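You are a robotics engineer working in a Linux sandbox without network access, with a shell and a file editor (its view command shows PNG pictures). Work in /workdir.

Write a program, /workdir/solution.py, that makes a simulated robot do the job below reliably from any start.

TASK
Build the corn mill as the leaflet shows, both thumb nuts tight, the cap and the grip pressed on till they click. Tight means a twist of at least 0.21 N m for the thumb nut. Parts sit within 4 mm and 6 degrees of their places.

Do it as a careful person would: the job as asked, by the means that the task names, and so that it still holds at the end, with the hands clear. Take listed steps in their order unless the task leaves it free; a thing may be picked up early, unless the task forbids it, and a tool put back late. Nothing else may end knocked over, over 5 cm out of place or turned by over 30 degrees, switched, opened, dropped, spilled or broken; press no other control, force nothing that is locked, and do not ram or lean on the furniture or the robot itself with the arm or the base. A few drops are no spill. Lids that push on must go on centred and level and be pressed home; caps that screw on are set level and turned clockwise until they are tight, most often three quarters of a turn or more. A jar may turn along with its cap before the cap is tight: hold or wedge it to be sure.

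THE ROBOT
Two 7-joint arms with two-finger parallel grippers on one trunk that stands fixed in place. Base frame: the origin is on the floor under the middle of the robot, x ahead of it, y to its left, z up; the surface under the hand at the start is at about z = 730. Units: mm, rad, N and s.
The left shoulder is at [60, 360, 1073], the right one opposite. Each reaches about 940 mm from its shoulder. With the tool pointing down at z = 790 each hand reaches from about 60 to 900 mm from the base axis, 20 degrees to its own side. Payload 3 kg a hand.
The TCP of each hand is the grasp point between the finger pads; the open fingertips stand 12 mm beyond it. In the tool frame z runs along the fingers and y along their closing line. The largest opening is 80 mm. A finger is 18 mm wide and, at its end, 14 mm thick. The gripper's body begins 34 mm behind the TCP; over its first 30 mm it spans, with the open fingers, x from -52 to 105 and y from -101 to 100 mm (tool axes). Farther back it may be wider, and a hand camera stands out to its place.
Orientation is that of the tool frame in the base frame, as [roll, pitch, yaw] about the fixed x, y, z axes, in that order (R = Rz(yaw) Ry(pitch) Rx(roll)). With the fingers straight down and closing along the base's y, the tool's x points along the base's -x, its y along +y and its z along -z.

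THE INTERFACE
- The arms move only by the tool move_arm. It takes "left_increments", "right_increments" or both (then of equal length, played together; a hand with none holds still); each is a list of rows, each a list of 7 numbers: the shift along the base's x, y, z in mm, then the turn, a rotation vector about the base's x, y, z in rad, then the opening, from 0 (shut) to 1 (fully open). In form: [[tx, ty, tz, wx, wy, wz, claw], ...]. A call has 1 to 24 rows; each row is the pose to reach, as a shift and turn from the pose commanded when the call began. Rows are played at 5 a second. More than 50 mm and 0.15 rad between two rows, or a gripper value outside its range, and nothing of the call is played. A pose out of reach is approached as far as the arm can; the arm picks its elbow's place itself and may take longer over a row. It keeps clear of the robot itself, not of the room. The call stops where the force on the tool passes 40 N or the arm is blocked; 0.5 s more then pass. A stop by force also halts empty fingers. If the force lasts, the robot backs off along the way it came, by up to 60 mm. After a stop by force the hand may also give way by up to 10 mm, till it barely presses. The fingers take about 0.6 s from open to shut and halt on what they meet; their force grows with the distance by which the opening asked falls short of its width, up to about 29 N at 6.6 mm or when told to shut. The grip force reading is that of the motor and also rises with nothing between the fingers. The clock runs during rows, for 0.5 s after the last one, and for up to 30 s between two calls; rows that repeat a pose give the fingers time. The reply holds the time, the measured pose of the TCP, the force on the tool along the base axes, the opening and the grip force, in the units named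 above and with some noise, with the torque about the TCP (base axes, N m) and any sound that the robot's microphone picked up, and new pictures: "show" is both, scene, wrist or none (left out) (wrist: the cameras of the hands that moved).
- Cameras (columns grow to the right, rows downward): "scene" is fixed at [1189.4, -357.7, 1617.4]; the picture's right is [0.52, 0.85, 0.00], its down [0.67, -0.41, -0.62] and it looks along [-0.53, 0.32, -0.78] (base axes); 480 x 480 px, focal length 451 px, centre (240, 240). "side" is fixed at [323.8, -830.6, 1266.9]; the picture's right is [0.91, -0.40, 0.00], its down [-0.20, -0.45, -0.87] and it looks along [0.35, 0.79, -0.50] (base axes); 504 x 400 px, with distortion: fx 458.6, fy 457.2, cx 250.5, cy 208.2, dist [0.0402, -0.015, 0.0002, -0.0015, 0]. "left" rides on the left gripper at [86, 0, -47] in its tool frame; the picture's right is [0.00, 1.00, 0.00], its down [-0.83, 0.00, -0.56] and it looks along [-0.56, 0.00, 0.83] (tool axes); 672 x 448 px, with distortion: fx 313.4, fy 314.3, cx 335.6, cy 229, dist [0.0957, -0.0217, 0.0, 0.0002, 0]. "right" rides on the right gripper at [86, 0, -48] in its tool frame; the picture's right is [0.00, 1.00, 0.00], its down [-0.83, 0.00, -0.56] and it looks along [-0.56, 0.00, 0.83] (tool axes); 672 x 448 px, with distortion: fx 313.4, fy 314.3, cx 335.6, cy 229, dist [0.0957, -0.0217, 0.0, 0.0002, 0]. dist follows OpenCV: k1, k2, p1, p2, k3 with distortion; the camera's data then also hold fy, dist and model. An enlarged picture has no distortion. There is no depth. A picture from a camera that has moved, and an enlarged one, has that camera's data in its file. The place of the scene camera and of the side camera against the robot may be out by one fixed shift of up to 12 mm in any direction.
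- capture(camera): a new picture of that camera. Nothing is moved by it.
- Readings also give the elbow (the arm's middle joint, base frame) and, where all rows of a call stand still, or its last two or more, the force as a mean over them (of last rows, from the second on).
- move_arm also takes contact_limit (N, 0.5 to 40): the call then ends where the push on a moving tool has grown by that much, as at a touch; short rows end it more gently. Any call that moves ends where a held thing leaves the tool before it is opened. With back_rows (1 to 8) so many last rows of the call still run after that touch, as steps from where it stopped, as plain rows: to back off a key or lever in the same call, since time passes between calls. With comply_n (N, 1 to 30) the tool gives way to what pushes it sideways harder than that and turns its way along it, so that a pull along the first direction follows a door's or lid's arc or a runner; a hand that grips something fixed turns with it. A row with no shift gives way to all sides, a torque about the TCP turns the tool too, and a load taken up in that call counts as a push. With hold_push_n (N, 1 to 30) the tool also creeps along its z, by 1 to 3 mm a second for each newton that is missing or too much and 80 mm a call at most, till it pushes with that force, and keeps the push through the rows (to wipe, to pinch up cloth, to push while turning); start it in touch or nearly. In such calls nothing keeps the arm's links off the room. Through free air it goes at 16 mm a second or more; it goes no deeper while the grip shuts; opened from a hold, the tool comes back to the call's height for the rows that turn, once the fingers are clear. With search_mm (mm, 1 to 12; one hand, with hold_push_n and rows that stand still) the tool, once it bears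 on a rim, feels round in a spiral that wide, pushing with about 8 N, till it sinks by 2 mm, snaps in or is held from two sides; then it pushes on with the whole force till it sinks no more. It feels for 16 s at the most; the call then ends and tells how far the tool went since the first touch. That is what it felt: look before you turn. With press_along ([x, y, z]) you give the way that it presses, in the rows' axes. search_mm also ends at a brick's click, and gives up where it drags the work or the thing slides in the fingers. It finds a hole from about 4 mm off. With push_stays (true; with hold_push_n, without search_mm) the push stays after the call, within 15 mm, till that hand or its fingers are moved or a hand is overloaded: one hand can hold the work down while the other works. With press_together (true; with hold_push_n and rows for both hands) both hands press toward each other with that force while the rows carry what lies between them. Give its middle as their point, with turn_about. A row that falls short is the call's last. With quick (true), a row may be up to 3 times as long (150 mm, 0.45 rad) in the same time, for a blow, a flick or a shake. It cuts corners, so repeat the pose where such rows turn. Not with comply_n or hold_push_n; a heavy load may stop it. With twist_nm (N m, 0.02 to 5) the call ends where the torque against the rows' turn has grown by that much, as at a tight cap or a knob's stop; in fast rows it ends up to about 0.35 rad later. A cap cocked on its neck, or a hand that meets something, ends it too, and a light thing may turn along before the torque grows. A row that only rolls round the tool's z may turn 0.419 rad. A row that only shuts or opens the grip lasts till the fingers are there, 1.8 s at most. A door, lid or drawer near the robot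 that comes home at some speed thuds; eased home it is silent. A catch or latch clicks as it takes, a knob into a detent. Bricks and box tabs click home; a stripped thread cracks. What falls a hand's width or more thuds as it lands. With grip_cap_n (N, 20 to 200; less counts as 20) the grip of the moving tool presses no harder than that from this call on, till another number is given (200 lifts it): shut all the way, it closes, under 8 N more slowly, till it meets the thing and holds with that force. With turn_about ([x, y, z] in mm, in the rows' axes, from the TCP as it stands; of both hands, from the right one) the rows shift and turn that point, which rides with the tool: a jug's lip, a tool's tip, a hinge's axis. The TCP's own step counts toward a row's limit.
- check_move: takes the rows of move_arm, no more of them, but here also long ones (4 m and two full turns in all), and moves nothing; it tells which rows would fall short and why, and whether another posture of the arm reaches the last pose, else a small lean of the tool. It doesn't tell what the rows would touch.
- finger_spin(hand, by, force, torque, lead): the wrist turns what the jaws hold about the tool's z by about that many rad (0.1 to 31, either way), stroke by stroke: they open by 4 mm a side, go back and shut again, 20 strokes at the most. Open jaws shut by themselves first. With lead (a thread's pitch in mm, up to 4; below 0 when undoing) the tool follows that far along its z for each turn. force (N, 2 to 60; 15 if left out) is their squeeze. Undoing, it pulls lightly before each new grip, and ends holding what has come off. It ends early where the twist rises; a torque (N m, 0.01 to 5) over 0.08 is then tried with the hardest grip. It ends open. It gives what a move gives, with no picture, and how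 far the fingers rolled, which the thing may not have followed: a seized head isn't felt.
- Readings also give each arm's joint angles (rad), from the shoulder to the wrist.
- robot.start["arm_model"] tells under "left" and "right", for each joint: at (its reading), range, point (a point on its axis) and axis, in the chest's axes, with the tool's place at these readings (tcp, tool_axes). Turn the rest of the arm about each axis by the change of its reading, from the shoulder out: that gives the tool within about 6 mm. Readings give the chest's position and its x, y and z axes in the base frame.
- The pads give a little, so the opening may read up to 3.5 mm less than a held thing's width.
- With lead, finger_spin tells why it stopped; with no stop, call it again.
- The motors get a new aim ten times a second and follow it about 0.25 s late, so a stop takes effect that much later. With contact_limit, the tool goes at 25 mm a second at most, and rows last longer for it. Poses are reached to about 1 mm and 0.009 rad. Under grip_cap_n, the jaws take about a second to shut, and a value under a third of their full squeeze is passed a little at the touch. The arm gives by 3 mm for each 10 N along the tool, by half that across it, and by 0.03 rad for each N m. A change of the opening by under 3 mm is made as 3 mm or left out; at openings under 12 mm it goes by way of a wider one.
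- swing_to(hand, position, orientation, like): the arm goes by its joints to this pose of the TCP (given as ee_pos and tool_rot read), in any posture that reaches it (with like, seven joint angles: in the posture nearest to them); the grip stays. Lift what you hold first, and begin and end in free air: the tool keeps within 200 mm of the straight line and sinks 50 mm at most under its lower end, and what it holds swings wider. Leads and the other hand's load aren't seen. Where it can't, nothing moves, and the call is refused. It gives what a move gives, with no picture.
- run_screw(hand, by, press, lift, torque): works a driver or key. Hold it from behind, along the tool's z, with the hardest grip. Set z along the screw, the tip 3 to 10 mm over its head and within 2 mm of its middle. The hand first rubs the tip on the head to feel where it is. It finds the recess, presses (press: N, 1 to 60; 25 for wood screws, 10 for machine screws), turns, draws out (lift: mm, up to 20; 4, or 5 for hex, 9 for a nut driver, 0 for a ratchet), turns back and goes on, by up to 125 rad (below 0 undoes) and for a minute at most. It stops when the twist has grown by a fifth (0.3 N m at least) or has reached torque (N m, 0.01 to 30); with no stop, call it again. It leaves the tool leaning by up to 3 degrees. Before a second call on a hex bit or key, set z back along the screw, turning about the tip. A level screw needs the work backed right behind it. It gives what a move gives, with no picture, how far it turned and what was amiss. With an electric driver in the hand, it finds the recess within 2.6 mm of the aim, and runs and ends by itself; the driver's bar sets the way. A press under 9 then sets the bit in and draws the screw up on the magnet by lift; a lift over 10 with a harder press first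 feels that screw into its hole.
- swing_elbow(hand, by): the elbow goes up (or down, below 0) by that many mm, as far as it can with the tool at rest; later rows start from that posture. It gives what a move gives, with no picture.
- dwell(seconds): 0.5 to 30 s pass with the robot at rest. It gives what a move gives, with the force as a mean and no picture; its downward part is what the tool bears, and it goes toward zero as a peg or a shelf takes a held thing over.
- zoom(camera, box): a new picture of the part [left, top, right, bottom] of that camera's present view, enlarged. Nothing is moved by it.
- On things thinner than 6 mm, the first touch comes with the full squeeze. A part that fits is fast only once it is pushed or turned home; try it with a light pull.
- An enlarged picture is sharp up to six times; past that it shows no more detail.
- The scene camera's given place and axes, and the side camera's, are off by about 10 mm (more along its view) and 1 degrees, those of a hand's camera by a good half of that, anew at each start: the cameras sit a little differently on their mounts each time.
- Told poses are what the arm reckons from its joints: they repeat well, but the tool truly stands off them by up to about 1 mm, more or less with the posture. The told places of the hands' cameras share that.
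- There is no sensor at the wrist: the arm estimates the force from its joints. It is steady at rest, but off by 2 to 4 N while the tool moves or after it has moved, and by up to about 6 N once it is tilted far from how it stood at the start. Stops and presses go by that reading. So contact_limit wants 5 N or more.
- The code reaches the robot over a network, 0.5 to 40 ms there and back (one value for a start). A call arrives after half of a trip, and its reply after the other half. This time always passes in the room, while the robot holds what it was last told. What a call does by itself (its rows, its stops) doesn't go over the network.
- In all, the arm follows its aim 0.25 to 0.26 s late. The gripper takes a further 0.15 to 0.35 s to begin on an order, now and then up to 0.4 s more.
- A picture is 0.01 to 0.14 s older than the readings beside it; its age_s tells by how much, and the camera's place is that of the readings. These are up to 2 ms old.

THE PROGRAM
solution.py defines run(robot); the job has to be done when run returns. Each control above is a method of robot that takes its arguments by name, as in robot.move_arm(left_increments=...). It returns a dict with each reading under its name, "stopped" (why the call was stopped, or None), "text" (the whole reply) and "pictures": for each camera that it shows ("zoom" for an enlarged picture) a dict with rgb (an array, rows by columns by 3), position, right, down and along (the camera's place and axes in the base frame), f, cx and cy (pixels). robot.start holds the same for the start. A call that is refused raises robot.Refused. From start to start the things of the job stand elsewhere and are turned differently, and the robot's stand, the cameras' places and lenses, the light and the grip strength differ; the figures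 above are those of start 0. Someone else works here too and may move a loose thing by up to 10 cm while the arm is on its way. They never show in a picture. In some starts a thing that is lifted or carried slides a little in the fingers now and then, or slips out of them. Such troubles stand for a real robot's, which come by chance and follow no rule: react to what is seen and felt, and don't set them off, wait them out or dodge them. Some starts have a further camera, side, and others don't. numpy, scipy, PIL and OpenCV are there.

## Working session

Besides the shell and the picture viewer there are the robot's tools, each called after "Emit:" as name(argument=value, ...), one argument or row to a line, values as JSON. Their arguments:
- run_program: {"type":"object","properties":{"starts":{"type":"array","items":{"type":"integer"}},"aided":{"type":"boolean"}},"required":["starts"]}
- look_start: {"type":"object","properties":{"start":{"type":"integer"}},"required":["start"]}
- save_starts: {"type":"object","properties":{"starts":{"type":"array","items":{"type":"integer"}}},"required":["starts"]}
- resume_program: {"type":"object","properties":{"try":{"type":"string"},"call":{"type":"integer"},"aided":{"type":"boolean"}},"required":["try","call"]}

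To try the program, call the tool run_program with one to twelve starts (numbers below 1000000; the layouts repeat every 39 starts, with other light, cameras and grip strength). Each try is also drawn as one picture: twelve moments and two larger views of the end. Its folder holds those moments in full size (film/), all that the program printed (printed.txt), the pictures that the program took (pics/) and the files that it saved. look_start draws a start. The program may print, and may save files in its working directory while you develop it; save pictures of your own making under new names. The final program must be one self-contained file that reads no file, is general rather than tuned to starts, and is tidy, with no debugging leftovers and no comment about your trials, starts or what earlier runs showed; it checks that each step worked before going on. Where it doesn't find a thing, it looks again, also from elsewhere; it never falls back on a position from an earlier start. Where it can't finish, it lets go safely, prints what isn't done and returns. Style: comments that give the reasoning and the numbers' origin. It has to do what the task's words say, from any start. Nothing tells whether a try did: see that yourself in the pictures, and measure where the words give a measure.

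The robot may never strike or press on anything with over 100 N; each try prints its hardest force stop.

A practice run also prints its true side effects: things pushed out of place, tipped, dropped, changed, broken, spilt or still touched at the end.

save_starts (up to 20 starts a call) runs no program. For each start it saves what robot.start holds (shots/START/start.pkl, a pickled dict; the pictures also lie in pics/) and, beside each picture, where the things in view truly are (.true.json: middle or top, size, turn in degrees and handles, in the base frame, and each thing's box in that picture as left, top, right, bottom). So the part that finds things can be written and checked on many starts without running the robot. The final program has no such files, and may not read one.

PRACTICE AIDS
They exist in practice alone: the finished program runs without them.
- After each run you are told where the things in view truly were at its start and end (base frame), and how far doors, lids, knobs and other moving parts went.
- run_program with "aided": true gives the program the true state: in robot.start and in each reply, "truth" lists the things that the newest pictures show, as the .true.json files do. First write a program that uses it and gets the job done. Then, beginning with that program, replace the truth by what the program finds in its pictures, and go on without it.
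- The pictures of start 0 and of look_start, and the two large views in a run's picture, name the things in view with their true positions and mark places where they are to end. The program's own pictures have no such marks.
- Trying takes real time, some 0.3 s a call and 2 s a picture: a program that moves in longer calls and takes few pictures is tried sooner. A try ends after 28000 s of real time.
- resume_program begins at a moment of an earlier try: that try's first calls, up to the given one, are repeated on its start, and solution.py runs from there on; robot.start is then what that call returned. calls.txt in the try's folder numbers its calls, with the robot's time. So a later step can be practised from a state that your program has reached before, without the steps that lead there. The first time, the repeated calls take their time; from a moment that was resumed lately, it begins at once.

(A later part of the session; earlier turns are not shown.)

```bash
cd /workdir; cat src/i_build.py
```

```text
# ----------------------------------------------------------------------------------------------
# Getting about and looking
# ----------------------------------------------------------------------------------------------

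# Coloured and large things first: what is found is then left out of the search for the rest.
SEARCH_ORDER = ("bridge", "bed", "runner", "crank", "bush", "nut1", "nut2", "grip", "cap", "pan", "hopper", "shaft")
# The left hand's poses for a survey (x, y, z, yaw, forward pitch); the right hand's mirror them.
SURVEY = [(560, 330, 1090, 0.0, 0.3), (620, 300, 1070, 0.15, 0.0), (560, 170, 1060, 0.8, 0.15),
          (600, 330, 1050, -0.9, 0.1), (600, 60, 1080, 0.0, 0.35), (560, 90, 1050, -0.15, -0.25)]
# From one survey to the next the poses are shifted by these, to see past whatever hid a part.
SURVEY_SHIFTS = [(0, 0, 0), (70, -40, -20), (-90, -20, -10)]


class Observer:
    """Moves the hands about in free air and keeps the world up to date."""

    def __init__(self, robot):
        self.robot = robot
        self.arms = [Arm(robot, "left"), Arm(robot, "right")]
        self.world = World()
        self.planner = Planner(self.world, self.arms)
        self.shifts = itertools.cycle(SURVEY_SHIFTS)

    def go(self, arm, *goals, **options):
        stopped = arm.move(*goals, **options)
        if stopped:
            raise Trouble(stopped)

    def settle(self, arm, T):
        """Corrects the pose if it is off by more than the half millimetre by which the joints stick."""
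        for _ in range(2):
            off = arm.T[:3] - T[:3]
            if np.linalg.norm(off[:, 3] * (1, 1, 0.5)) > 0.8 or np.linalg.norm(off[:, 2]) > 0.009:
                self.go(arm, T, rest=1)
        if np.linalg.norm(arm.p - T[:3, 3]) > 3:
            raise Trouble(f"the {arm.side} hand does not get to its place")

    def follow(self, arm, *goals):
        """Goes through the goals, halting to mend the posture before the elbow strays or the arm nears the wall."""
        def strays(q):
            near = self.world.board is None or self.planner.link_gaps(arm, q, arm.held).min() < 15
            return arm.elbow_offset(q) > (30 if near else 70)

        poses = arm.path(*goals)
        while poses:
            count = next((k for k, q in enumerate(arm.postures(poses)) if k > 1 and strays(q)), len(poses))
            self.go(arm, *poses[:count], rest=int(count == len(poses)))
            poses = poses[count:]
            if poses:
                arm.straighten()

    def park(self, arm):
        home = shifted(arm.home, (0, -arm.sign * 90 * bool(arm.held), 0))  # the pan stands out 160 mm to the side
        if np.linalg.norm(arm.p - home[:3, 3]) > 20:
            self.follow(arm, *(self.planner.route(arm, home) if self.world.board is not None else [home]))
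            if abs(arm.q[2]) > 0.25:
                arm.straighten()

    def travel(self, arm, goal):
        """Takes a hand to a pose by a free way, with the other one parked, and lets it come to rest."""
        for other in self.arms:
            if other is not arm:
                self.park(other)
        self.follow(arm, *self.planner.route(arm, goal))

    def pictures(self, arm, shift):
        """One hand's pictures of its half of the work place."""
        for each in self.arms:
            self.park(each)
        views, middle = [arm.capture()], sum(each.home[1, 3] for each in self.arms) / 2
        for *place, yaw, pitch in SURVEY:
            axes = rot_z(arm.sign * yaw) @ rot((0, pitch, 0)) @ DOWN
            self.follow(arm, arm.within_reach(pose(np.add(place, shift) * (1, arm.sign, 1) + (0, middle, 0), axes)))
            views.append(arm.capture())
        return views

    def first_look(self, shift):
        """Calibrates both cameras roughly and finds the base, the board and the leaflet. Returns the pictures."""
        world, views, places = self.world, [], []
        for arm in self.arms:
            arm.mount = np.eye(4)
            own = self.pictures(arm, shift)
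            arm.mount, features = calibrate(own)
            arm.white = white_of(own)
            for view in own:
                view.set_mount(arm.mount)
                view.white = arm.white
            views += own
            places.append(features)
        leaflet = fit_leaflet(np.vstack(places))
        world.fixtures = [leaflet] if leaflet else []
        if leaflet and world.find("base", views) > 0.4:
            world.poses["base"] = pose(np.r_[world.poses["base"][:2, 3], BOARD_Z], rot_z(heading(world.poses["base"])))
            world.find_board(views)
            for arm in self.arms:  # as far out of the other arm's way as the wall allows
                arm.home[1, 3] = world.board[1, 3] + arm.sign * 400
        return views

    def survey(self, wanted, in_mill=lambda name: ()):
        """Looks over the whole work place, from new places each time, till the wanted parts are found.
        in_mill gives the poses in which such a part may have stuck in the mill."""
        world = self.world
        loose = [name for name in SEARCH_ORDER if name not in world.built + [arm.held for arm in self.arms]]
        for shift in itertools.islice(self.shifts, len(SURVEY_SHIFTS)):
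            if world.board is None:
                views = self.first_look(shift)
                if world.board is None:
                    continue
            else:
                views = [view for arm in self.arms if not arm.held for view in self.pictures(arm, shift)]
                world.follow_mill(views)
                if "crank" in world.built:
                    world.follow_crank(views)
            for name in loose:
                if name in world.poses:
                    world.confirm(name, views)
            for name in loose:
                if name not in world.poses:
                    world.find(name, views, in_mill(name) if name in wanted else ())
            if all(name in world.poses for name in wanted if name in loose):
                return

    def calibrate_on_base(self, arm):
        """Corrects the camera's mount with the base as its target, seen from four sides."""
        world, views = self.world, []
        over = world.poses["base"][:3, 3] + UP * (STUD_TOP + 50)
        for turn in (0.9, -0.3, -1.5, -2.7):
            self.travel(arm, pose(over, tool_axes(arm.azimuth(over) + arm.sign * turn)))
            views.append(arm.capture())
        T, seen = best_fit(SHAPES["base"], [world.poses["base"]], views, world.things("base"), reach=4.0,
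                           spread=(5, 5, 0.01, 1e-4, 1e-4, 0.1), remount=True)
        if seen < 0.6:
            raise Trouble("the base is not where it was")
        world.poses["base"], arm.mount = T, views[0].mount

    def find_front(self):
        """Turns the base's pose so that -y is its lettered side, the one that faces the reader in the leaflet."""
        world, arm = self.world, self.arms[1]
        base = world.poses["base"] @ pose(R=rot_z(np.pi * (world.poses["base"][0, 1] < 0)))
        self.travel(arm, base @ pose((0, -170, 150), rot_z(np.pi / 2) @ rot((0, 0.2, 0)) @ DOWN))
        x, z = np.meshgrid(np.arange(-112, 112, 0.5), np.arange(6.0, 13.0))
        side = apply(base, np.stack([x, 0 * x - 60, z], -1))
        view = arm.zoom(side.reshape(-1, 3), 5.0)
        shade = np.log(sample(view.smooth, view.project(side))[..., 0] + 10)
        pattern = abs(shade - cv2.GaussianBlur(shade, (25, 1), 6))
        shown = visible(view, side.reshape(-1, 3), world.things("base")).reshape(x.shape)
        # The letters fill the middle 120 mm of that side; the rest of it is plain.
        letters, plain = (pattern[shown & where] for where in (abs(x) < 55, abs(x) > 68))
        away = min(len(letters), len(plain)) > 100 and np.median(letters) < 2 * np.median(plain)
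        world.poses["base"] = base @ pose(R=rot_z(np.pi * away))

    def look_at(self, arm, shape, starts, hiding, margin=8.0, **options):
        """Fits a shape, expected at one of the starts, to an enlarged picture: its pose and the quality."""
        view = arm.zoom(np.vstack([apply(T, shape.hull) for T in starts]), margin)
        return close_fit(shape, starts, view, hiding, **options)

    def hiding(self, arm, *but, tool=None):
        """What may hide a thing from an arm's camera, the part in its fingers included."""
        held = [(shape_of(arm.held), (arm.T if tool is None else tool) @ arm.hold)] if arm.held else []
        return self.world.things(arm.held, *but) + held

    def is_seen(self, arm, name):
        """Tells whether the camera sees a part where it was."""
        _, seen = self.look_at(arm, shape_of(name), [self.world.poses[name]], self.hiding(arm, name),
                               spread=(1, 1, 0.5, 0.01, 0.01, 0.01))
        return seen > 0.6

    def look_at_loose(self, arm, name):
        """Measures a loose part from close by, whichever way it lies."""
        world, shape, T = self.world, shape_of(name), self.world.poses[name]
        view, others = arm.zoom(apply(T, shape.hull), 15.0), world.things(name)

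        def refit(start, tipping=(0.1, 0.1)):
            return close_fit(shape, [start], view, others, (4, 4, 2, *tipping, 0.1), axes=start[:3, :3], reach=5.0)

        found = refit(T)
        if found[1] < GOOD:
            again = world.lie(name, [view], GOOD, apply(T, shape.middle), bearing(name, T), world.level(name))
            found = again if again[1] > found[1] + 0.04 else found
        T, seen = found
        if seen * shaft_like(name, T, [view]) < SEEN:
            world.doubt(name)
            raise Trouble(f"the {name} is not where it was")
        if name == "bridge" and abs(T[2, 1]) < 0.26:  # it cannot lie slightly rolled, but may look so
            T, _ = refit(T @ turned(np.eye(4), rot((-np.arcsin(T[2, 1]), 0, 0)), shape.middle), (1e-3, 0.1))
        elif 4 < tilt(T) < 15 and name != "shaft":  # a slight tilt has to fit better than none
            level, as_level = refit(tipped_to(name, T, 0), (1e-3, 1e-3))
            T = level if as_level > seen - 0.02 else T
        if is_reversed(name, T, view):
            T, _ = refit(end_for_end(name, T))
        world.poses[name] = world.grounded(name, T, view.eye)

    def inspect(self, name):
        """Measures a part with an upright hand, from where one of its ends shows best. Returns the arm."""
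        shape, T, best = shape_of(name), self.world.poses[name], (-np.inf, None, None)
        middle = apply(T, shape.middle)
        for arm, turn in itertools.product(self.arms, np.arange(-2.5, 2.6, 0.5)):
            axes = tool_axes(arm.middle_yaw(middle) + turn)
            P = self.planner.clear(arm, pose(middle + axes @ (50, 0, -90), axes))  # the camera looks down at 45 degrees
            q = arm.solve(P)
            if q is not None and min(self.planner.room(arm, P), self.planner.link_gaps(arm, q).min()) > 10:
                lens = arm.lens_at(P)
                merit = (share_shown(lens, shape, T, self.world.things(name)) + abs(unit(lens.eye - middle) @ T[:3, 2])
                         - 0.03 * abs(wrap(yaw_and_lean(axes)[0] - arm.azimuth(middle))) + arm.sign * middle[1] / 2000)
                best = max(best, (merit, arm, P), key=lambda entry: entry[0])
        _, arm, P = best
        if arm:
            arm.opening = 60.0
            self.travel(arm, P)
            self.look_at_loose(arm, name)
        return arm

    def look_in_hand(self, arm):
        """Measures how the part sits in the fingers. It may have slid down or swung about the closing
        line; the many-sided walls also turn as the pads close on them."""
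        name, axes = arm.held, arm.T[:3, :3]
        T, pinch = arm.T @ arm.hold, apply(arm.T, (0, 0, 6))
        twists = np.arange(-4, 5) * {"pan": 0.035, "hopper": 0.035, "crank": 0.07, "bridge": 0.08}.get(name, 0)
        about = T[:3, 0 if name == "bridge" else 2]
        changes = sorted(set(itertools.product((0, 4, 8, 14), (0, -0.12, 0.12, -0.24, 0.24), twists)),
                         key=lambda change: np.abs(change) @ (0.02, 1, 0.5))
        starts = [shifted(turned(T, rot(swing * axes[:, 1]) @ rot(twist * about), pinch), -drop * UP)
                  for drop, swing, twist in changes]
        view = arm.zoom(apply(T, shape_of(name).hull), 12.0)
        T, seen = close_fit(shape_of(name), starts, view, [], (2, 1.5, 3, 0.04, 0.1, 0.08), axes, apply(inv(T), pinch))
        if seen < SEEN:
            raise Trouble(f"the {name} is not seen in the fingers")
        arm.hold = inv(arm.T) @ T


# ----------------------------------------------------------------------------------------------
# Building the mill
# ----------------------------------------------------------------------------------------------

# The leaflet's steps. For each part: what takes it, and the heights of its foot over the foot of
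# the base where it first meets that, where the fingers let go of it, and where it is home.
# The bridge is let go early, since the shaft would meet the palm; the nuts stop on their threads,
# the cap and the grip on their catches.
Step = collections.namedtuple("Step", "onto first free home")
STEPS = {"pan": Step("peg", 40, 19, 19), "bed": Step("peg", 52, 40, 40),
         "runner": Step("bed", 82, 62, 62), "hopper": Step("runner", 104, 84, 84),
         "shaft": Step("bed", 82, 52, 52), "bridge": Step("posts", 162, 147, 140),
         "nut1": Step("post", 162, 157, 150), "nut2": Step("post", 162, 157, 150),
         "bush": Step("shaft", 193, 141, 141), "crank": Step("shaft", 193, 160, 160),
         "cap": Step("shaft", 193, 184, 183), "grip": Step("crank", 200, 176, 170)}
# How far each of those may be from where it was last seen (mm, rad), about its foot.
PLAY = {"shaft": (0.5, 0.5, 0.3, 0.02, 0.02, 1e-4), "crank": (1, 1, 0.5, 0.02, 0.02, 0.1),
        "posts": (1, 1, 0.3, 1e-4, 1e-4, 0.005)}
ON_THE_SHAFT = ("crank", "cap", "grip")  # these lean with the shaft, and droop and turn on it
PITCH = 1.25  # of the studs' thread, M8
TWISTS = (0.32, 0.27, 0.25)  # N m, try by try: well over the 0.21 asked for, if the fingers can hold that
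SEATED = 0.3  # N m: a free nut turns with next to no twist, but the reading wanders by 0.1 to 0.2
TOUCH = 7.0  # N: well over the 2 to 4 N by which the force reading wanders
TRIES = 8


def report(trouble):
    print(f"{type(trouble).__name__}: {trouble}")


class Builder(Observer):
    def __init__(self, robot):
        super().__init__(robot)
        self.last_plan = None
        self.doubts = []  # what was done but could not be confirmed

    def seat(self, name, height=None):
        """The pose that a part has in the mill, at home or at another height."""
        world = self.world
        x, y, turn = {"nut1": (-STUD_X, 0, 0), "nut2": (STUD_X, 0, 0), "crank": (0, 0, -np.pi / 2),
                      "grip": (0, -PIN_X, 0)}.get(name, (0, 0, 0))
        if name == "grip" and "crank" in world.built:  # wherever that has turned to
            x, y, _ = apply(inv(world.poses["base"]) @ world.poses["crank"], (PIN_X, 0, 0))
< truncated lines 274-443 >
... base_seen < 0.6 and not any(self.is_seen(arm, part) for part in world.built[:-4:-1]):
                raise Trouble(f"the {onto} is not where it was")
            T = expected
        if onto in world.poses:
            world.poses[onto] = T
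        if name == "bush":  # it has to find the bore of the bridge as well
            bore, seen = self.look_at(arm, SHAPES["bore"], [self.seat("bridge")], self.hiding(arm, "bridge"),
                                      spread=PLAY["posts"])
            world.poses["bridge"] = bore if seen > SEEN else self.seat("bridge")
        entry = self.seat(name, STEPS[name].first)
        foot = T @ pose((PIN_X * (onto == "crank"), 0, 0))
        entry[:3, 3] = apply(foot, (0, 0, entry[2, 3] - foot[2, 3]))
        if name in ("bridge", "grip"):  # upright, the grip would jam on the pin of the drooping crank
            entry[:3, :3] = T[:3, :3]
        return entry

    def lower(self, arm, entry):
        """Brings the held part over its entry and lets it down till it touches."""
        name, step, lean, up = arm.held, STEPS[arm.held], leaning(arm.T), entry[:3, 2]
        self.travel(arm, shifted(entry, 18 * up) @ inv(arm.hold))
        if abs(leaning(arm.T) - lean) > 0.3:  # its weight now pulls another way
            self.look_in_hand(arm)
        entry = nearest_spin(name, entry, arm.T @ arm.hold)
        tool = entry @ inv(arm.hold)
        self.go(arm, shifted(tool, 8 * up), rest=1)
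        self.settle(arm, shifted(tool, 8 * up))
        way = [shifted(tool, (step.free - step.first - 3 * (name != "bridge")) * up)]
        if name == "bush":  # the shaft leans till the bush takes it along to the middle of the bridge
            across = (self.world.poses["bridge"] - entry)[:3, 3] * (1, 1, 0)
            way = [shifted(tool, -12 * up), shifted(tool, across - 30 * up), shifted(way[0], across)]
        arm.move(*way, contact_limit=TOUCH)

    def is_down(self, arm):
        """Tells whether the held part is as deep as it should be; it may have slid in the fingers."""
        def short():
            return self.height(arm.T @ arm.hold) - STEPS[arm.held].free

        if abs(short()) > 2:
            self.look_in_hand(arm)
        return short() < (10 if arm.held == "grip" else 2)  # 10 mm on its pin, the grip slides down by itself

    def feel_in(self, arm):
        """Feels for the way in from where the held part stands on a rim."""
        name, start = arm.held, arm.T
        if name not in BY_THE_WALL:
            arm.play([start] * 3, hold_push_n=10, search_mm=3, press_along=[0, 0, -1])
            return
        # Under a lasting push these would tip out of the fingers, so they are tried at points round about.
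        depth = self.height(start @ arm.hold) - STEPS[name].free
        for turn in np.pi * np.array([0, 1, 0.5, 1.5]):
            tool = shifted(start, rot_z(turn) @ (1.5, 0, 0))
            self.go(arm, shifted(arm.T, 6 * UP), shifted(tool, 5 * UP), rest=1)
            arm.move(shifted(tool, -(depth + 3) * UP), contact_limit=TOUCH)
            if start[2, 3] - arm.p[2] > 4:
                return

    def insert(self, arm, plan):
        name = arm.held
        axes = (plan.place @ plan.grasp.T)[:3, :3]

        def as_planned(T):
            """The same pose of the part, spun so that the tool stands as the plan has it."""
            return nearest_spin(name, T, pose(R=axes) @ arm.hold)

        for tries in range(3):
            self.travel(arm, self.lookout(arm, as_planned(self.seat(name, STEPS[name].first + 15)) @ inv(arm.hold)))
            self.look_in_hand(arm)
            self.lower(arm, as_planned(self.look_at_mill(arm)))
            if self.is_down(arm):
                return
            # Feeling takes long, and comes only after a second look, or for a bush that is on the shaft already.
            if tries or name == "bush" and self.height(arm.T @ arm.hold) < STEPS[name].first - 10:
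                self.feel_in(arm)
                if self.is_down(arm):
                    return
        raise Trouble(f"the {name} does not go on")

    def measure_in_mill(self, arm, name):
        """Measures a part that was let go in the mill, at whatever height it has stuck. Returns its height."""
        world, step, shape, others = self.world, STEPS[name], shape_of(name), self.world.things(name)
        T = pose(world.poses[name][:3, 3], rot_z(heading(world.poses[name])))
        expected = min(self.height(T), step.free) if name != "bridge" else step.home
        heights = sorted(np.arange(step.home, step.first + 1, 3.0), key=lambda height: abs(height - expected))
        starts = [shifted(T, UP * (height - self.height(T))) for height in heights]
        view = arm.zoom(np.vstack([apply(T, shape.hull) for T in starts]), 8.0)
        tipping = 0.015
        if name in ON_THE_SHAFT:
            tipping = 0.04
            starts.insert(1, slide(shape, starts[0], [view], others, square(10, 1.0))[0])
        T, seen = close_fit(shape, starts, view, others, (2, 2, 3, tipping, tipping, 0.05))
        if seen < SEEN:
            raise Trouble(f"the {name} is not seen in its place")
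        world.poses[name] = T
        return self.height(T)

    def come_over(self, arm, name, height, turning=False):
        """Brings the upright tool down on a part's axis, till the TCP is so high over its foot. The elbow
        swings as the wrist turns; so for turning, both start from their middle."""
        point = apply(self.world.poses[name], (0, 0, height))
        tool = arm.upright(pose(point, tool_axes(arm.middle_yaw(point)) if turning else arm.T[:3, :3]))
        self.follow(arm, raised(tool, max(arm.p[2], tool[2, 3] + 30)))
        if turning and arm.elbow_offset(arm.q) > 15:
            arm.straighten()
        self.go(arm, shifted(tool, 25 * UP), rest=1)
        return arm.move(tool, contact_limit=TOUCH, rest=1)

    def run_down(self, arm, name):
        """Turns a nut down with long strokes of the wrist, till the twist rises as it meets the bridge."""
        step, stroke, wide = STEPS[name], 4.5, PINCH["nut"][0] + 8  # the last joint's range is 5.7 rad
        to_go = (min(self.height(self.world.poses[name]), step.free) - step.home) / PITCH * 2 * np.pi
        end = arm.middle_yaw(arm.p) - stroke / 2
        turn = max(arm.wrist_yaw(yaw_and_lean(arm.T[:3, :3])[0], arm.p) - end, 0)
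        # The height is known to half a turn only, so the strokes may go on for that much longer.
        while not arm.roll(-turn, 0, twist_nm=SEATED) and to_go - turn > -np.pi:
            if arm.roll(stroke, wide, np.clip(to_go, 0, turn) * PITCH / (2 * np.pi)):
                raise Trouble(f"the open hand met something as it turned round the {name}")
            to_go, turn = to_go - turn, stroke
        arm.set_opening(wide)

    def tighten(self, arm, name):
        torques = list(TWISTS)
        for _ in range(6):
            arm.opening = PINCH["nut"][0] + SPARE
            if self.come_over(arm, name, 16, turning=True):
                raise Trouble(f"the hand met something on its way to the {name}")
            self.run_down(arm, name)
            if self.measure_in_mill(arm, name) < STEPS[name].home + 1.5:
                reply = self.robot.finger_spin(hand=arm.side, by=2, force=60, torque=torques.pop(0), lead=PITCH)
                arm.read(reply)
                arm.opening = arm.gap
                if "torque asked for" in reply["text"]:
                    return
            if not torques:
                break
        raise Trouble(f"the {name} does not get tight")

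    def press(self, arm, name):
        """Presses the cap or the grip with the shut fingertips till it clicks. A push fit takes up to 24 N."""
        for force in (26, 30, 30):
            arm.set_opening(0)
            self.come_over(arm, name, shape_of(name).hull[:, 2].max() + 8)
            arm.play([arm.T] * 8, hold_push_n=force)
            arm.move(shifted(arm.T, 30 * UP), step=15.0)
            arm.set_opening(45)
            if any(each.clicks for each in self.arms):
                return
            height = self.measure_in_mill(arm, name)
        if height > STEPS[name].home + 1.5:
            raise Trouble(f"the {name} does not go home")
        self.doubts.append(f"the {name} is down, but no click was heard")

    def look_over(self, arm, name):
        """Measures a part in the mill from right above it. Returns where it is in the base's frame."""
        arm.opening = PINCH[kind(name)][0] + SPARE
        point = apply(self.world.poses[name], (0, 0, 80))
        self.travel(arm, arm.upright(pose(point, arm.T[:3, :3])))
        self.measure_in_mill(arm, name)
        return apply(inv(self.world.poses["base"]), self.world.poses[name][:3, 3])

    def take_over(self, arm, name):
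        """The arm to screw or press a part home with: the other one, if this one would be stretched there."""
        over = pose(apply(self.world.poses[name], (0, 0, 110)), DOWN)
        other = min(self.arms, key=lambda each: np.linalg.norm(each.shoulder - over[:3, 3]))
        if other is arm or np.allclose(arm.within_reach(over), over):
            return arm
        self.look_over(other, name)  # each camera has its own small error
        return other

    def nudge(self, arm, name, change):
        """Pinches the cap or the grip, gently moves it by a change of its pose, and lets go."""
        self.come_over(arm, name, PINCH[name][3] + 12)
        arm.set_opening(0)
        arm.move(change @ arm.T, contact_limit=10, rest=1)
        arm.set_opening(arm.gap + SPARE)
        for part in ON_THE_SHAFT:
            self.world.poses[part] = change @ self.world.poses[part]

    def true_up(self):
        """Pressing on the grip leans the shaft by its play and may turn the crank; this undoes both."""
        base = self.world.poses["base"]
        arm = self.take_over(max(self.arms, key=lambda arm: np.linalg.norm(arm.p - arm.home[:3, 3])), "cap")
        # The crank droops by its own play, which moves the grip by 2 of the 4 mm allowed; 0.035 rad is 2 more.
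        for slack in np.minimum(np.linspace(1, 4, 16), 1.75):
            x, y, _ = self.look_over(arm, "cap")
            if np.hypot(x, y) > 1.2 * slack:
                self.nudge(arm, "cap", pose(base[:3, :3] @ (-x, 0.7 - y, 0)))  # a little too far, as it springs back
                continue
            x, y, _ = self.look_over(arm, "grip")
            turn = np.arctan2(-x, -y)
            if abs(turn) < 0.02 * slack:
                return
            # Over 0.3 rad the straight way leaves the grip's arc by 0.7 mm, which the shaft's play takes up.
            self.nudge(arm, "grip", turned(np.eye(4), rot_z(np.clip(turn, -0.3, 0.3)), base[:3, 3]))
        raise Trouble("the crank does not stay square to the bridge")

    def is_on(self, name):
        """Tells whether a part stands on its place and needs at most to be screwed or pressed home."""
        T, step = self.world.poses.get(name), STEPS[name]
        if T is None or not -4 < self.height(T) - step.home < 2.5 + (name != "bridge") * 1.3 * (step.free - step.home):
            return False
        if name == "grip":  # so high up and so far from the shaft, only the crank's pin can bear it
            return tilt(T) < 10 and abs(np.linalg.norm((T - self.seat("shaft"))[:2, 3]) - PIN_X) < 7
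        return tilt(T) < 6 and np.linalg.norm((T - self.seat(name))[:2, 3]) < 4

    def build_in(self, name):
        arm = self.inspect(name) if self.is_on(name) else None
        if not (arm and self.is_on(name)):
            plan = self.fetch(name)
            arm = plan.arm
            self.insert(arm, plan)
            self.release(arm)
            self.measure_in_mill(arm, name)
            if not self.is_on(name):
                raise Trouble(f"the {name} is not on its place")
        if kind(name) == "nut":
            self.tighten(self.take_over(arm, name), name)
        elif name in ("cap", "grip"):
            self.press(self.take_over(arm, name), name)
        self.world.built.append(name)
        for each in self.arms:
            each.clicks = 0

    # The whole job

    def prepare(self):
        world = self.world
        world.board, world.poses = None, {}
        self.survey(STEPS)
        if world.board is None:
            raise Trouble("the base is not found")
        if "shaft" in world.poses:
            world.fixtures.append((SOCKET, world.poses["shaft"]))
        for arm in self.arms:
            self.calibrate_on_base(arm)
        self.find_front()

    def withdraw(self):
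        """Frees both hands of whatever they touch, and parks them, the lower one first."""
        for arm in sorted(self.arms, key=lambda arm: arm.p[2]):
            if not arm.held:
                arm.set_opening(max(arm.opening, arm.gap + SPARE * (arm.squeeze > 5)))
            self.park(arm)

    def put_back(self):
        for arm in self.arms:
            if arm.held:
                self.set_down(arm, self.last_plan.pick)

    def take_stock(self, *wanted):
        """After a trouble: finds out where everything is now, and empties the fingers."""
        def in_mill(name):
            return [self.seat(name, height) for height in np.arange(STEPS[name].home, STEPS[name].first + 8, 8.0)]

        plan = self.last_plan
        if plan:
            self.planner.shunned += [(plan.arm, T @ plan.grasp.T) for T in (plan.pick, plan.place)]
        self.survey(wanted, in_mill)
        self.put_back()

    def attempt(self, step, *name):
        """Carries out a step, and begins it again after any trouble."""
        for tries in range(1, TRIES + 1):
            try:
                if tries > 1:
                    self.withdraw()
                    if step != self.prepare:
                        self.take_stock(*name)
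                return step(*name)
            except Exception as trouble:  # a refused call or a fit that breaks down is met like any other trouble
                report(trouble)
                last = trouble
        raise Trouble(f"given up after {TRIES} tries: {last}")

    def build(self):
        try:
            self.attempt(self.prepare)
            for step in (self.make_reachable, self.build_in):
                for name in STEPS:
                    self.attempt(step, name)
            self.attempt(self.true_up)
        except Trouble as trouble:
            self.doubts.append(str(trouble))

    def finish(self):
        """Leaves the hands empty and clear of everything, as far as that can be done, and reports."""
        for action in (self.withdraw, self.put_back, self.withdraw):
            try:
                action()
            except Exception as trouble:
                report(trouble)
        missing = [name for name in STEPS if name not in self.world.built]
        print("Not built in: " + ", ".join(missing) if missing else "All parts are built in.", *self.doubts, sep="\n")


def run(robot):
    builder = Builder(robot)
    builder.build()
    builder.finish()
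```

```bash
cd /workdir; cat src/g_world.py; cat runs/040_start562/printed.txt | tail -30; sed -n 335,375p runs/040_start562/calls.txt
```

```text
# ----------------------------------------------------------------------------------------------
# The work place: finding things on it
# ----------------------------------------------------------------------------------------------

LEAFLET_WIDTH, LEAFLET_LENGTH = 420.0, 300.0
FLAT = (5, 5, 2, 1e-3, 1e-3, 0.2)  # the spread of a pose that stands level
SMALL = ("nut", "bush", "cap", "grip")
SURE = 0.55  # a fit in the survey's pictures, which are coarse, that ends the search
# Bare steel parts that have fallen over: the tilts in which they rest, and the headings to try, in degrees.
# The hopper lies at 53 degrees, or at 12 more or less across an edge of the board.
LYING = {"shaft": [(90, range(0, 180, 5))], "pan": [(180, [0])],
         "hopper": [(180, [0])] + [(degrees, range(0, 360, 15)) for degrees in (53, 65, 41)]}
# The paint to look for, and the height at which it shows over the part's foot.
MARKS = {"base": ("green", 14), "bridge": ("green", 16), "runner": ("green", 34), "bed": ("stone", 18),
         "bush": ("red", 6), "crank": ("green", 10), "nut": ("brass", 8), "grip": ("wood", 12), "cap": ("black", 8)}


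def kind(name):
    return name.rstrip("12")


def shape_of(name):
    return SHAPES[kind(name)]


def bearing(name, T):
    """The direction about the vertical in which a part points, or a round one leans."""
    return np.arctan2(T[1, 2], T[0, 2]) if shape_of(name).round else heading(T)


def tipped_to(name, T, degrees):
    """The pose with another tilt, in the same direction."""
    return turned(T, rot(unit(np.cross(UP, T[:3, 2])) * np.radians(degrees - tilt(T))), apply(T, shape_of(name).middle))


def end_for_end(name, T):
    return T @ turned(np.eye(4), rot((np.pi, 0, 0)), shape_of(name).middle)


def worm(T, views):
    """How much rougher a shaft at T looks along its worm, from 42 to 78 mm, than along its plain ends."""
    ratios, z = [], np.arange(5, 136, 0.5)
    for view in views:
        across = unit(np.cross(apply(inv(T), view.eye), UP))
        pixels = view.project(apply(T, [np.outer(z, UP) + side * across for side in range(-8, 9, 2)]))
        if view.shows(pixels).mean() > 0.9:
            rough = abs(np.gradient(np.log(sample(view.smooth, pixels).mean(2) + 25), axis=1)).mean(0)
            ratios.append(rough[abs(z - 60) < 18].mean() / (rough[(z < 36) | (z > 88)].mean() + 0.002))
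    return np.median(ratios or [0])


def shaft_like(name, T, views):
    """From 0 to 1. Any two long edges look like a lying shaft, but for the worm."""
    if name != "shaft" or tilt(T) < 45:
        return 1.0
    return np.interp(max(worm(T, views), worm(end_for_end(name, T), views)), (1, 2.5), (0.1, 1))  # a worm gives 3 to 4


def is_reversed(name, T, view):
    """The cap, the grip and the shaft have nearly the same outline end for end. Tells whether the
    picture shows the dark bore, or the worm, at the other end than the pose has it."""
    shape = shape_of(name)
    sight = unit(apply(inv(T), view.eye) - shape.middle)
    if name in ("cap", "grip") and abs(sight[2]) > 0.4:
        t, z = np.linspace(0, 2 * np.pi, 24), 2 * shape.middle[2] * (sight[2] > 0)
        rings = apply(T, [np.c_[r * np.cos(t), r * np.sin(t), 0 * t + z] for r in (3.0, 8.3)])
        inner, outer = np.median(sample(view.smooth, view.project(rings)).mean(2), axis=1)
        return (inner < 0.75 * outer) == (sight[2] > 0)
    return name == "shaft" and tilt(T) > 45 and worm(end_for_end(name, T), [view]) > worm(T, [view])


def fit_leaflet(places):
    """The leaflet as a slab: the plane, leaning back, that holds most of the matched features."""
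    places = places[(places[:, 2] > BOARD_Z + 25) & (places[:, 2] < 1020) & (places[:, 0] > 700)]
    best, chance = [], np.random.default_rng(0)
    for _ in range(400 if len(places) > 20 else 0):
        a, b, c = places[chance.choice(len(places), 3, replace=False)]
        normal = unit(np.cross(b - a, c - a))
        near = places[abs((places - a) @ normal) < 3]
        if 0.2 < abs(normal[2]) < 0.8 and len(near) > len(best):
            best = near
    if len(best) < 20:
        return None
    middle = best.mean(0)
    normal = np.linalg.svd(best - middle, full_matrices=False)[2][2]
    normal *= np.sign(normal[2])
    level = unit(np.cross(UP, normal))
    rising = np.cross(normal, level)
    T = pose(middle - rising * (middle[2] - TABLE_Z) / rising[2], np.c_[level, rising, normal])
    # Only a part of its width may have been seen: the slab covers every place that it can then have.
    low, high = np.percentile((best - middle) @ level, (1, 99))
    sides = min(low, high + 15 - LEAFLET_WIDTH), max(high, low - 15 + LEAFLET_WIDTH)
    return Shape(Box("paper", sides, (0, LEAFLET_LENGTH), (-260, 0))), T  # solid to the back, with its stand


class World:
    """The last known poses of the board, the leaflet and the parts."""

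    def __init__(self):
        self.board = None
        self.fixtures = []  # (shape, pose) of the leaflet and the shaft's socket
        self.poses = {}
        self.built = ["base"]
        self.absent = []  # (name, place) where a part was thought to be, but could not be seen or taken

    def things(self, *but):
        return [(shape_of(name), T) for name, T in self.poses.items() if name not in but] + self.fixtures

    def doubt(self, name):
        """Forgets a part, so that it is looked for anew, and rather elsewhere."""
        self.absent.append((name, self.poses.pop(name)[:3, 3]))

    def move_mill(self, T):
        """Puts the base at T, and with it all that is built."""
        change = T @ np.linalg.inv(self.poses["base"])  # exact, or rounding errors would grow with each move
        for name in self.built:
            self.poses[name] = change @ self.poses[name]

    def ground(self, points, margin=0.0):
        """The height of the board, less a margin along its edges, or the table under the points."""
        if self.board is None:
            return np.full(len(points), BOARD_Z)
        over = (abs(apply(inv(self.board), points)[:, :2]) < BOARD.solids[0].high[:2] - margin).all(1)
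        return np.where(over, BOARD_Z, TABLE_Z)

    @staticmethod
    def room(points, things, within=100.0):
        """The distances of the points from each of the things, as far as these are near enough to matter."""
        distances = np.full((len(things), len(points)), 200.0)
        squares = (points ** 2).sum(1)
        for row, (shape, T) in zip(distances, things):
            middle = apply(T, shape.middle)
            near = squares - 2 * points @ middle + middle @ middle < (shape.radius + within) ** 2
            if near.any():
                row[near] = shape.distance((points[near] - T[:3, 3]) @ T[:3, :3])
        return distances

    def resting(self, shape, R, xy, level=None):
        """The pose of a shape that is let down over a place till it touches the ground, or a level."""
        T = pose(np.r_[xy[:2], 0] - R @ shape.middle, R)
        points = apply(T, shape.hull)
        return shifted(T, UP * ((level or self.ground(points)) - points[:, 2]).max())

    def level(self, name):
        """The height of what bears a part, or None where that is the ground."""
        points = apply(self.poses[name], shape_of(name).hull)
        return points[:, 2].min() if (points[:, 2] - self.ground(points)).min() > 6 else None

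    def grounded(self, name, T, eye):
        """A pose measured in one picture, mended by what the ground allows: a part on it stands exactly
        upright or lies exactly level, and one that seems sunk into it is really nearer to the camera."""
        for degrees, within in ((0, 4), (90, 6), (180, 6)):
            if abs(tilt(T) - degrees) < within and name != "shaft":  # which leans in its socket
                T = tipped_to(name, T, degrees)
        points, sight = apply(T, shape_of(name).hull), unit(eye - T[:3, 3])
        rise = np.clip((self.ground(points, 5.0) - points[:, 2]).max() - 0.5, 0, 10)
        if name == "bridge" and abs(T[2, 3] - BOARD_Z - RESTS) < 3.5 and tilt(T) < 1:
            rise = BOARD_Z + RESTS - T[2, 3]
        return shifted(T, sight / max(sight[2], 0.5) * rise)

    def patches(self, name, views, count):
        """The places, seen from above, that look most like a part's painted outline: (xy, heading)."""
        shape, (colour, height) = shape_of(name), MARKS[kind(name)]
        x, y = np.meshgrid(np.arange(280, 1040, 2.0), np.arange(-640, 720, 2.0), indexing="ij")
        grid = np.stack([x, y, 0 * x + BOARD_Z + height], -1)
        total, seen = np.zeros(x.shape), np.zeros(x.shape)
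        for view in views:
            pixels = view.project(grid)
            shown = view.shows(pixels, view.free & view.uncovered(self.things(name)))
            total += view.paint(colour, pixels) * shown
            seen += shown
        painted = (total / (seen + 0.3)).astype(np.float32)
        if self.board is not None:
            painted *= abs(y - self.board[1, 3]) < TABLE_HALF
        half, scores = int(shape.radius / 2) + 7, []
        headings = [0.0] if shape.round else np.arange(0, 2 * np.pi if name == "crank" else np.pi, np.pi / 24)
        for turn in headings:
            inner = np.zeros((2 * half + 1,) * 2, np.uint8)
            for solid in shape.solids:
                outline = ((solid.hull - shape.middle) @ rot_z(turn).T)[:, 1::-1] / 2 + half
                if solid.colour == colour:
                    cv2.fillConvexPoly(inner, cv2.convexHull(np.round(outline).astype(np.int32)), 1)
            outer = cv2.dilate(inner, np.ones((13, 13))) - cv2.dilate(inner, np.ones((5, 5)))
            scores.append(cv2.filter2D(painted, -1, inner / inner.sum() - 0.7 * outer / outer.sum()))
        best, turns = np.max(scores, axis=0), np.argmax(scores, axis=0)
        peaks = np.argwhere((best == ndimage.maximum_filter(best, 15)) & (best > max(0.1, 0.4 * best.max())))
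        peaks = sorted(map(tuple, peaks), key=lambda cell: -best[cell])[:count]
        return [(grid[cell][:2], headings[turns[cell]]) for cell in peaks]

    def outlines(self, name, views, count, lying=None):
        """The places where the edges of a bare steel part, which has no paint to go by, show best."""
        shape, others, found = shape_of(name), self.things(name), []
        for x, y in itertools.product(range(-240, 241, 120), range(-480, 481, 120)):
            xy = apply(self.board, (x, y, 0))
            shifts = square(60, 3.0)
            shifts = shifts[self.room(xy + shifts + 8 * UP, others).min(0) > shape.hull[:, 0].max() / 2]
            if lying:
                angle, turns = map(np.radians, lying)
                starts = [self.resting(shape, rot_z(turn) @ rot((0, angle, 0)), xy) for turn in turns]
            else:
                leans = [np.zeros(3)]
                if name == "hopper":  # it may hang over an edge of the board, and then leans outward
                    leans += [0.33 * np.cross(UP, out) for out in np.r_[np.eye(3)[:2], -np.eye(3)[:2]]
                              if abs(out[:2] @ (x, y) - abs(out[:2]) @ BOARD.solids[0].high[:2]) < 90]
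                starts = [pose(np.r_[xy[:2], BOARD_Z + shape.middle[2] - 9 * np.linalg.norm(lean)], rot(lean))
                          @ pose(-shape.middle) for lean in leans]
            found += [slide(shape, T, views, others, shifts) for T in starts if len(shifts)]
        found = sorted(found, key=lambda pair: -pair[1])[:200]
        found.sort(key=lambda pair: -pair[1] * shaft_like(name, pair[0], views))
        places = []
        for xy, turn in ((apply(T, shape.middle)[:2], bearing(name, T)) for T, _ in found):
            if all(np.linalg.norm(xy - at) > 25 or abs(wrap(turn - like)) > 0.2 for at, like in places):
                places.append((xy, turn))
        return places[:count]

    @staticmethod
    def attitudes(name, turn):
        """The ways in which a part may lie, in groups, the usual first."""
        def tipped(angle, count):
            return [rot(rot_z(turn + 2 * np.pi * k / count)[:, 1] * angle) @ rot_z(turn) for k in range(count)]
        # Over the length of the base or the bridge, the paint's rough heading is too far out for the edges to be found.
        yield [rot_z(turn + off) for off in (np.arange(-4, 5) * 0.035 if name in ("base", "bridge") else [0])]
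        if name not in ("base", "shaft"):  # over an edge of the board, or on something
            yield tipped(0.28, 8) + (tipped(0.14, 8) if name in ("pan", "hopper") else [])
        if kind(name) in SMALL:
            yield tipped(np.pi / 2, 16) + tipped(0.95, 12)
            yield tipped(np.pi, 1)
        elif name == "crank":
            # On its side, or upside down on its hub and its pin; the paint does not tell its ends apart then.
            for tips in ([rot((side, 0, 0)) for side in (np.pi / 2, -np.pi / 2)],
                         [rot((0, -0.26, 0)) @ rot((np.pi, 0, 0))]):
                yield [rot_z(turn + end + off) @ tip for tip in tips for end in (0, np.pi) for off in (-0.15, 0, 0.15)]
        for degrees, _ in LYING.get(name, ()):
            yield tipped(np.radians(degrees), 1)
            if degrees == 180:  # on top of something
                yield tipped(np.pi - 0.17, 8)

    def lie(self, name, views, enough, xy, turn, level=None):
        """The pose of a loose part near a place that fits the pictures best, and its quality."""
        shape, others, best = shape_of(name), self.things(name), (None, -1.0)
        shifts = square(9, 1.5) if level is None else square(30, 2.0)
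        for group in self.attitudes(name, turn):
            starts = [self.resting(shape, R, xy, level) for R in group]
            if name == "bridge":
                starts += [shifted(T, RESTS * UP) for T in starts]
            starts = sorted((slide(shape, T, views, others, shifts) for T in starts), key=lambda pair: -pair[1])
            spread = FLAT if abs(group[0][2, 2]) > 0.99 and name != "shaft" else (5, 5, 3, 0.2, 0.2, 0.2)
            found = best_fit(shape, [T for T, _ in starts[:4]], views, others, reach=4.0, spread=spread)
            # A tilted pose has more freedom to fit, so it has to fit clearly better.
            best = found if found[1] > best[1] + 0.04 else best
            if best[1] > enough:
                break
        return best

    def places(self, name, views, in_mill):
        """Where a part may be, the likeliest first. in_mill lists poses in which it may have stuck there."""
        if name == "shaft":  # it may have dropped back into its socket
            yield from ((T[:2, 3], 0.0) for shape, T in self.fixtures if shape is SOCKET)
        yield from (self.patches if kind(name) in MARKS else self.outlines)(name, views, 3)
        yield from ((apply(T, shape_of(name).middle), heading(T), T[2, 3]) for T in in_mill)
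        for lying in LYING.get(name, ()):
            yield from self.outlines(name, views, 4, lying)

    def in_view(self, name, T, views):
        """From 0 to 1: how far the pictures can tell of a part at T. Two clear views of it make 1."""
        return min(sum(share_shown(view, shape_of(name), T, self.things(name)) for view in views), 1.0)

    def find(self, name, views, in_mill=()):
        """Looks for a loose part anywhere in the pictures and notes its pose. Returns the fit's quality."""
        best = (None, 0.0)
        for place in self.places(name, views, in_mill):
            T, seen = self.lie(name, views, SURE, *place)
            doubts = sum(kind(other) == kind(name) and np.linalg.norm(at - T[:3, 3]) < 15 for other, at in self.absent)
            seen *= self.in_view(name, T, views) * shaft_like(name, T, views) * 0.8 ** doubts
            best = max(best, (T, seen), key=lambda pair: pair[1])
            if best[1] > SURE:
                break
        T, seen = best
        if seen > 0.25:  # from so far off, heights are good to about 4 mm only
            sunk = self.ground(T[None, :3, 3])[0] - T[2, 3]
            self.poses[name] = shifted(T, UP * max(sunk, 0) * (tilt(T) < 4))
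        return seen

    def confirm(self, name, views):
        """Forgets a loose part if the pictures show its place without it."""
        shape, T = shape_of(name), self.poses[name]
        if self.in_view(name, T, views) == 1:
            if best_fit(shape, [T], views, self.things(name), spread=(2, 2, 1, 0.02, 0.02, 0.03))[1] < SURE:
                del self.poses[name]

    def follow_mill(self, views):
        """Finds the mill again within 11 cm and 30 degrees of its last place. Returns the fit's quality."""
        shape, old, found = SHAPES["base"], self.poses["base"], []
        for turn in np.radians(np.arange(-30, 31, 5)):
            self.move_mill(old @ pose(R=rot_z(turn)))
            found.append(slide(shape, self.poses["base"], views, self.things("base"), square(111, 3.0)))
        self.move_mill(max(found, key=lambda pair: pair[1])[0])
        T, seen = best_fit(shape, [self.poses["base"]], views, self.things("base"), reach=4.0,
                           spread=(5, 5, 0.3, 1e-4, 1e-4, 0.1))
        self.move_mill(T if seen > 0.35 else old)
        return seen

    def follow_crank(self, views):
        """The crank turns freely on the shaft, and the grip with it. Finds where it points now."""
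        turning = [name for name in ("crank", "grip") if name in self.built]
        shape, old, others = shape_of(turning[-1]), self.poses[turning[-1]], self.things("crank", "grip")
        found = [slide(shape, turned(old, rot_z(turn), self.poses["base"][:3, 3]), views, others, square(3, 1.5))
                 for turn in np.radians(range(0, 360, 5))]
        starts = [T for T, _ in sorted(found, key=lambda pair: -pair[1])[:4]]
        T, seen = best_fit(shape, [old, *starts], views, others, SURE, spread=(2, 2, 1, 0.02, 0.02, 0.1))
        if seen > 0.25:
            before, after = (apply(inv(self.poses["base"]) @ each, shape.middle) for each in (old, T))
            turn = np.arctan2(after[1], after[0]) - np.arctan2(before[1], before[0])
            for name in turning:
                self.poses[name] = turned(self.poses[name], rot_z(turn), self.poses["base"][:3, 3])

    def find_board(self, views):
        """The board lies square to the robot or nearly, with the mill base near its middle."""
        T = pose(np.r_[self.poses["base"][:2, 3], BOARD_Z])
        T, _ = slide(BOARD, T, views, self.things(), square(120, 3.0))
        self.board = fit(BOARD, T, views, self.things(), reach=8.0, spread=(20, 20, 1, 1e-3, 1e-3, 0.1))


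Trouble: the left arm falls short
Trouble: the left arm falls short
Trouble: the left arm falls short
Trouble: the left arm falls short
Trouble: the left arm falls short
Trouble: the left arm falls short
Trouble: the left arm falls short
Trouble: the left arm falls short
Trouble: the left arm falls short
Trouble: the left arm falls short
Not built in: grip
given up after 8 tries: the left arm falls short
335 643.2 s move_arm
336 643.2 s zoom
337 643.2 s zoom
338 644.2 s zoom
339 648.0 s move_arm
340 648.0 s zoom
341 648.9 s move_arm
342 650.9 s move_arm
343 650.9 s zoom
344 652.0 s move_arm
345 653.4 s move_arm
346 653.4 s zoom
347 655.1 s move_arm
348 656.3 s move_arm
349 657.1 s swing_elbow
350 658.5 s move_arm
351 659.3 s swing_elbow
352 660.0 s move_arm
353 661.2 s move_arm
354 661.9 s move_arm
355 662.6 s move_arm
356 663.4 s move_arm
357 664.1 s move_arm
358 664.9 s move_arm
359 665.6 s move_arm
360 666.4 s move_arm
361 667.1 s move_arm
362 667.9 s move_arm
363 668.6 s move_arm
364 669.4 s move_arm
365 670.1 s move_arm
366 670.9 s move_arm
367 671.6 s move_arm
368 672.4 s move_arm
369 673.1 s move_arm
370 673.9 s move_arm
```

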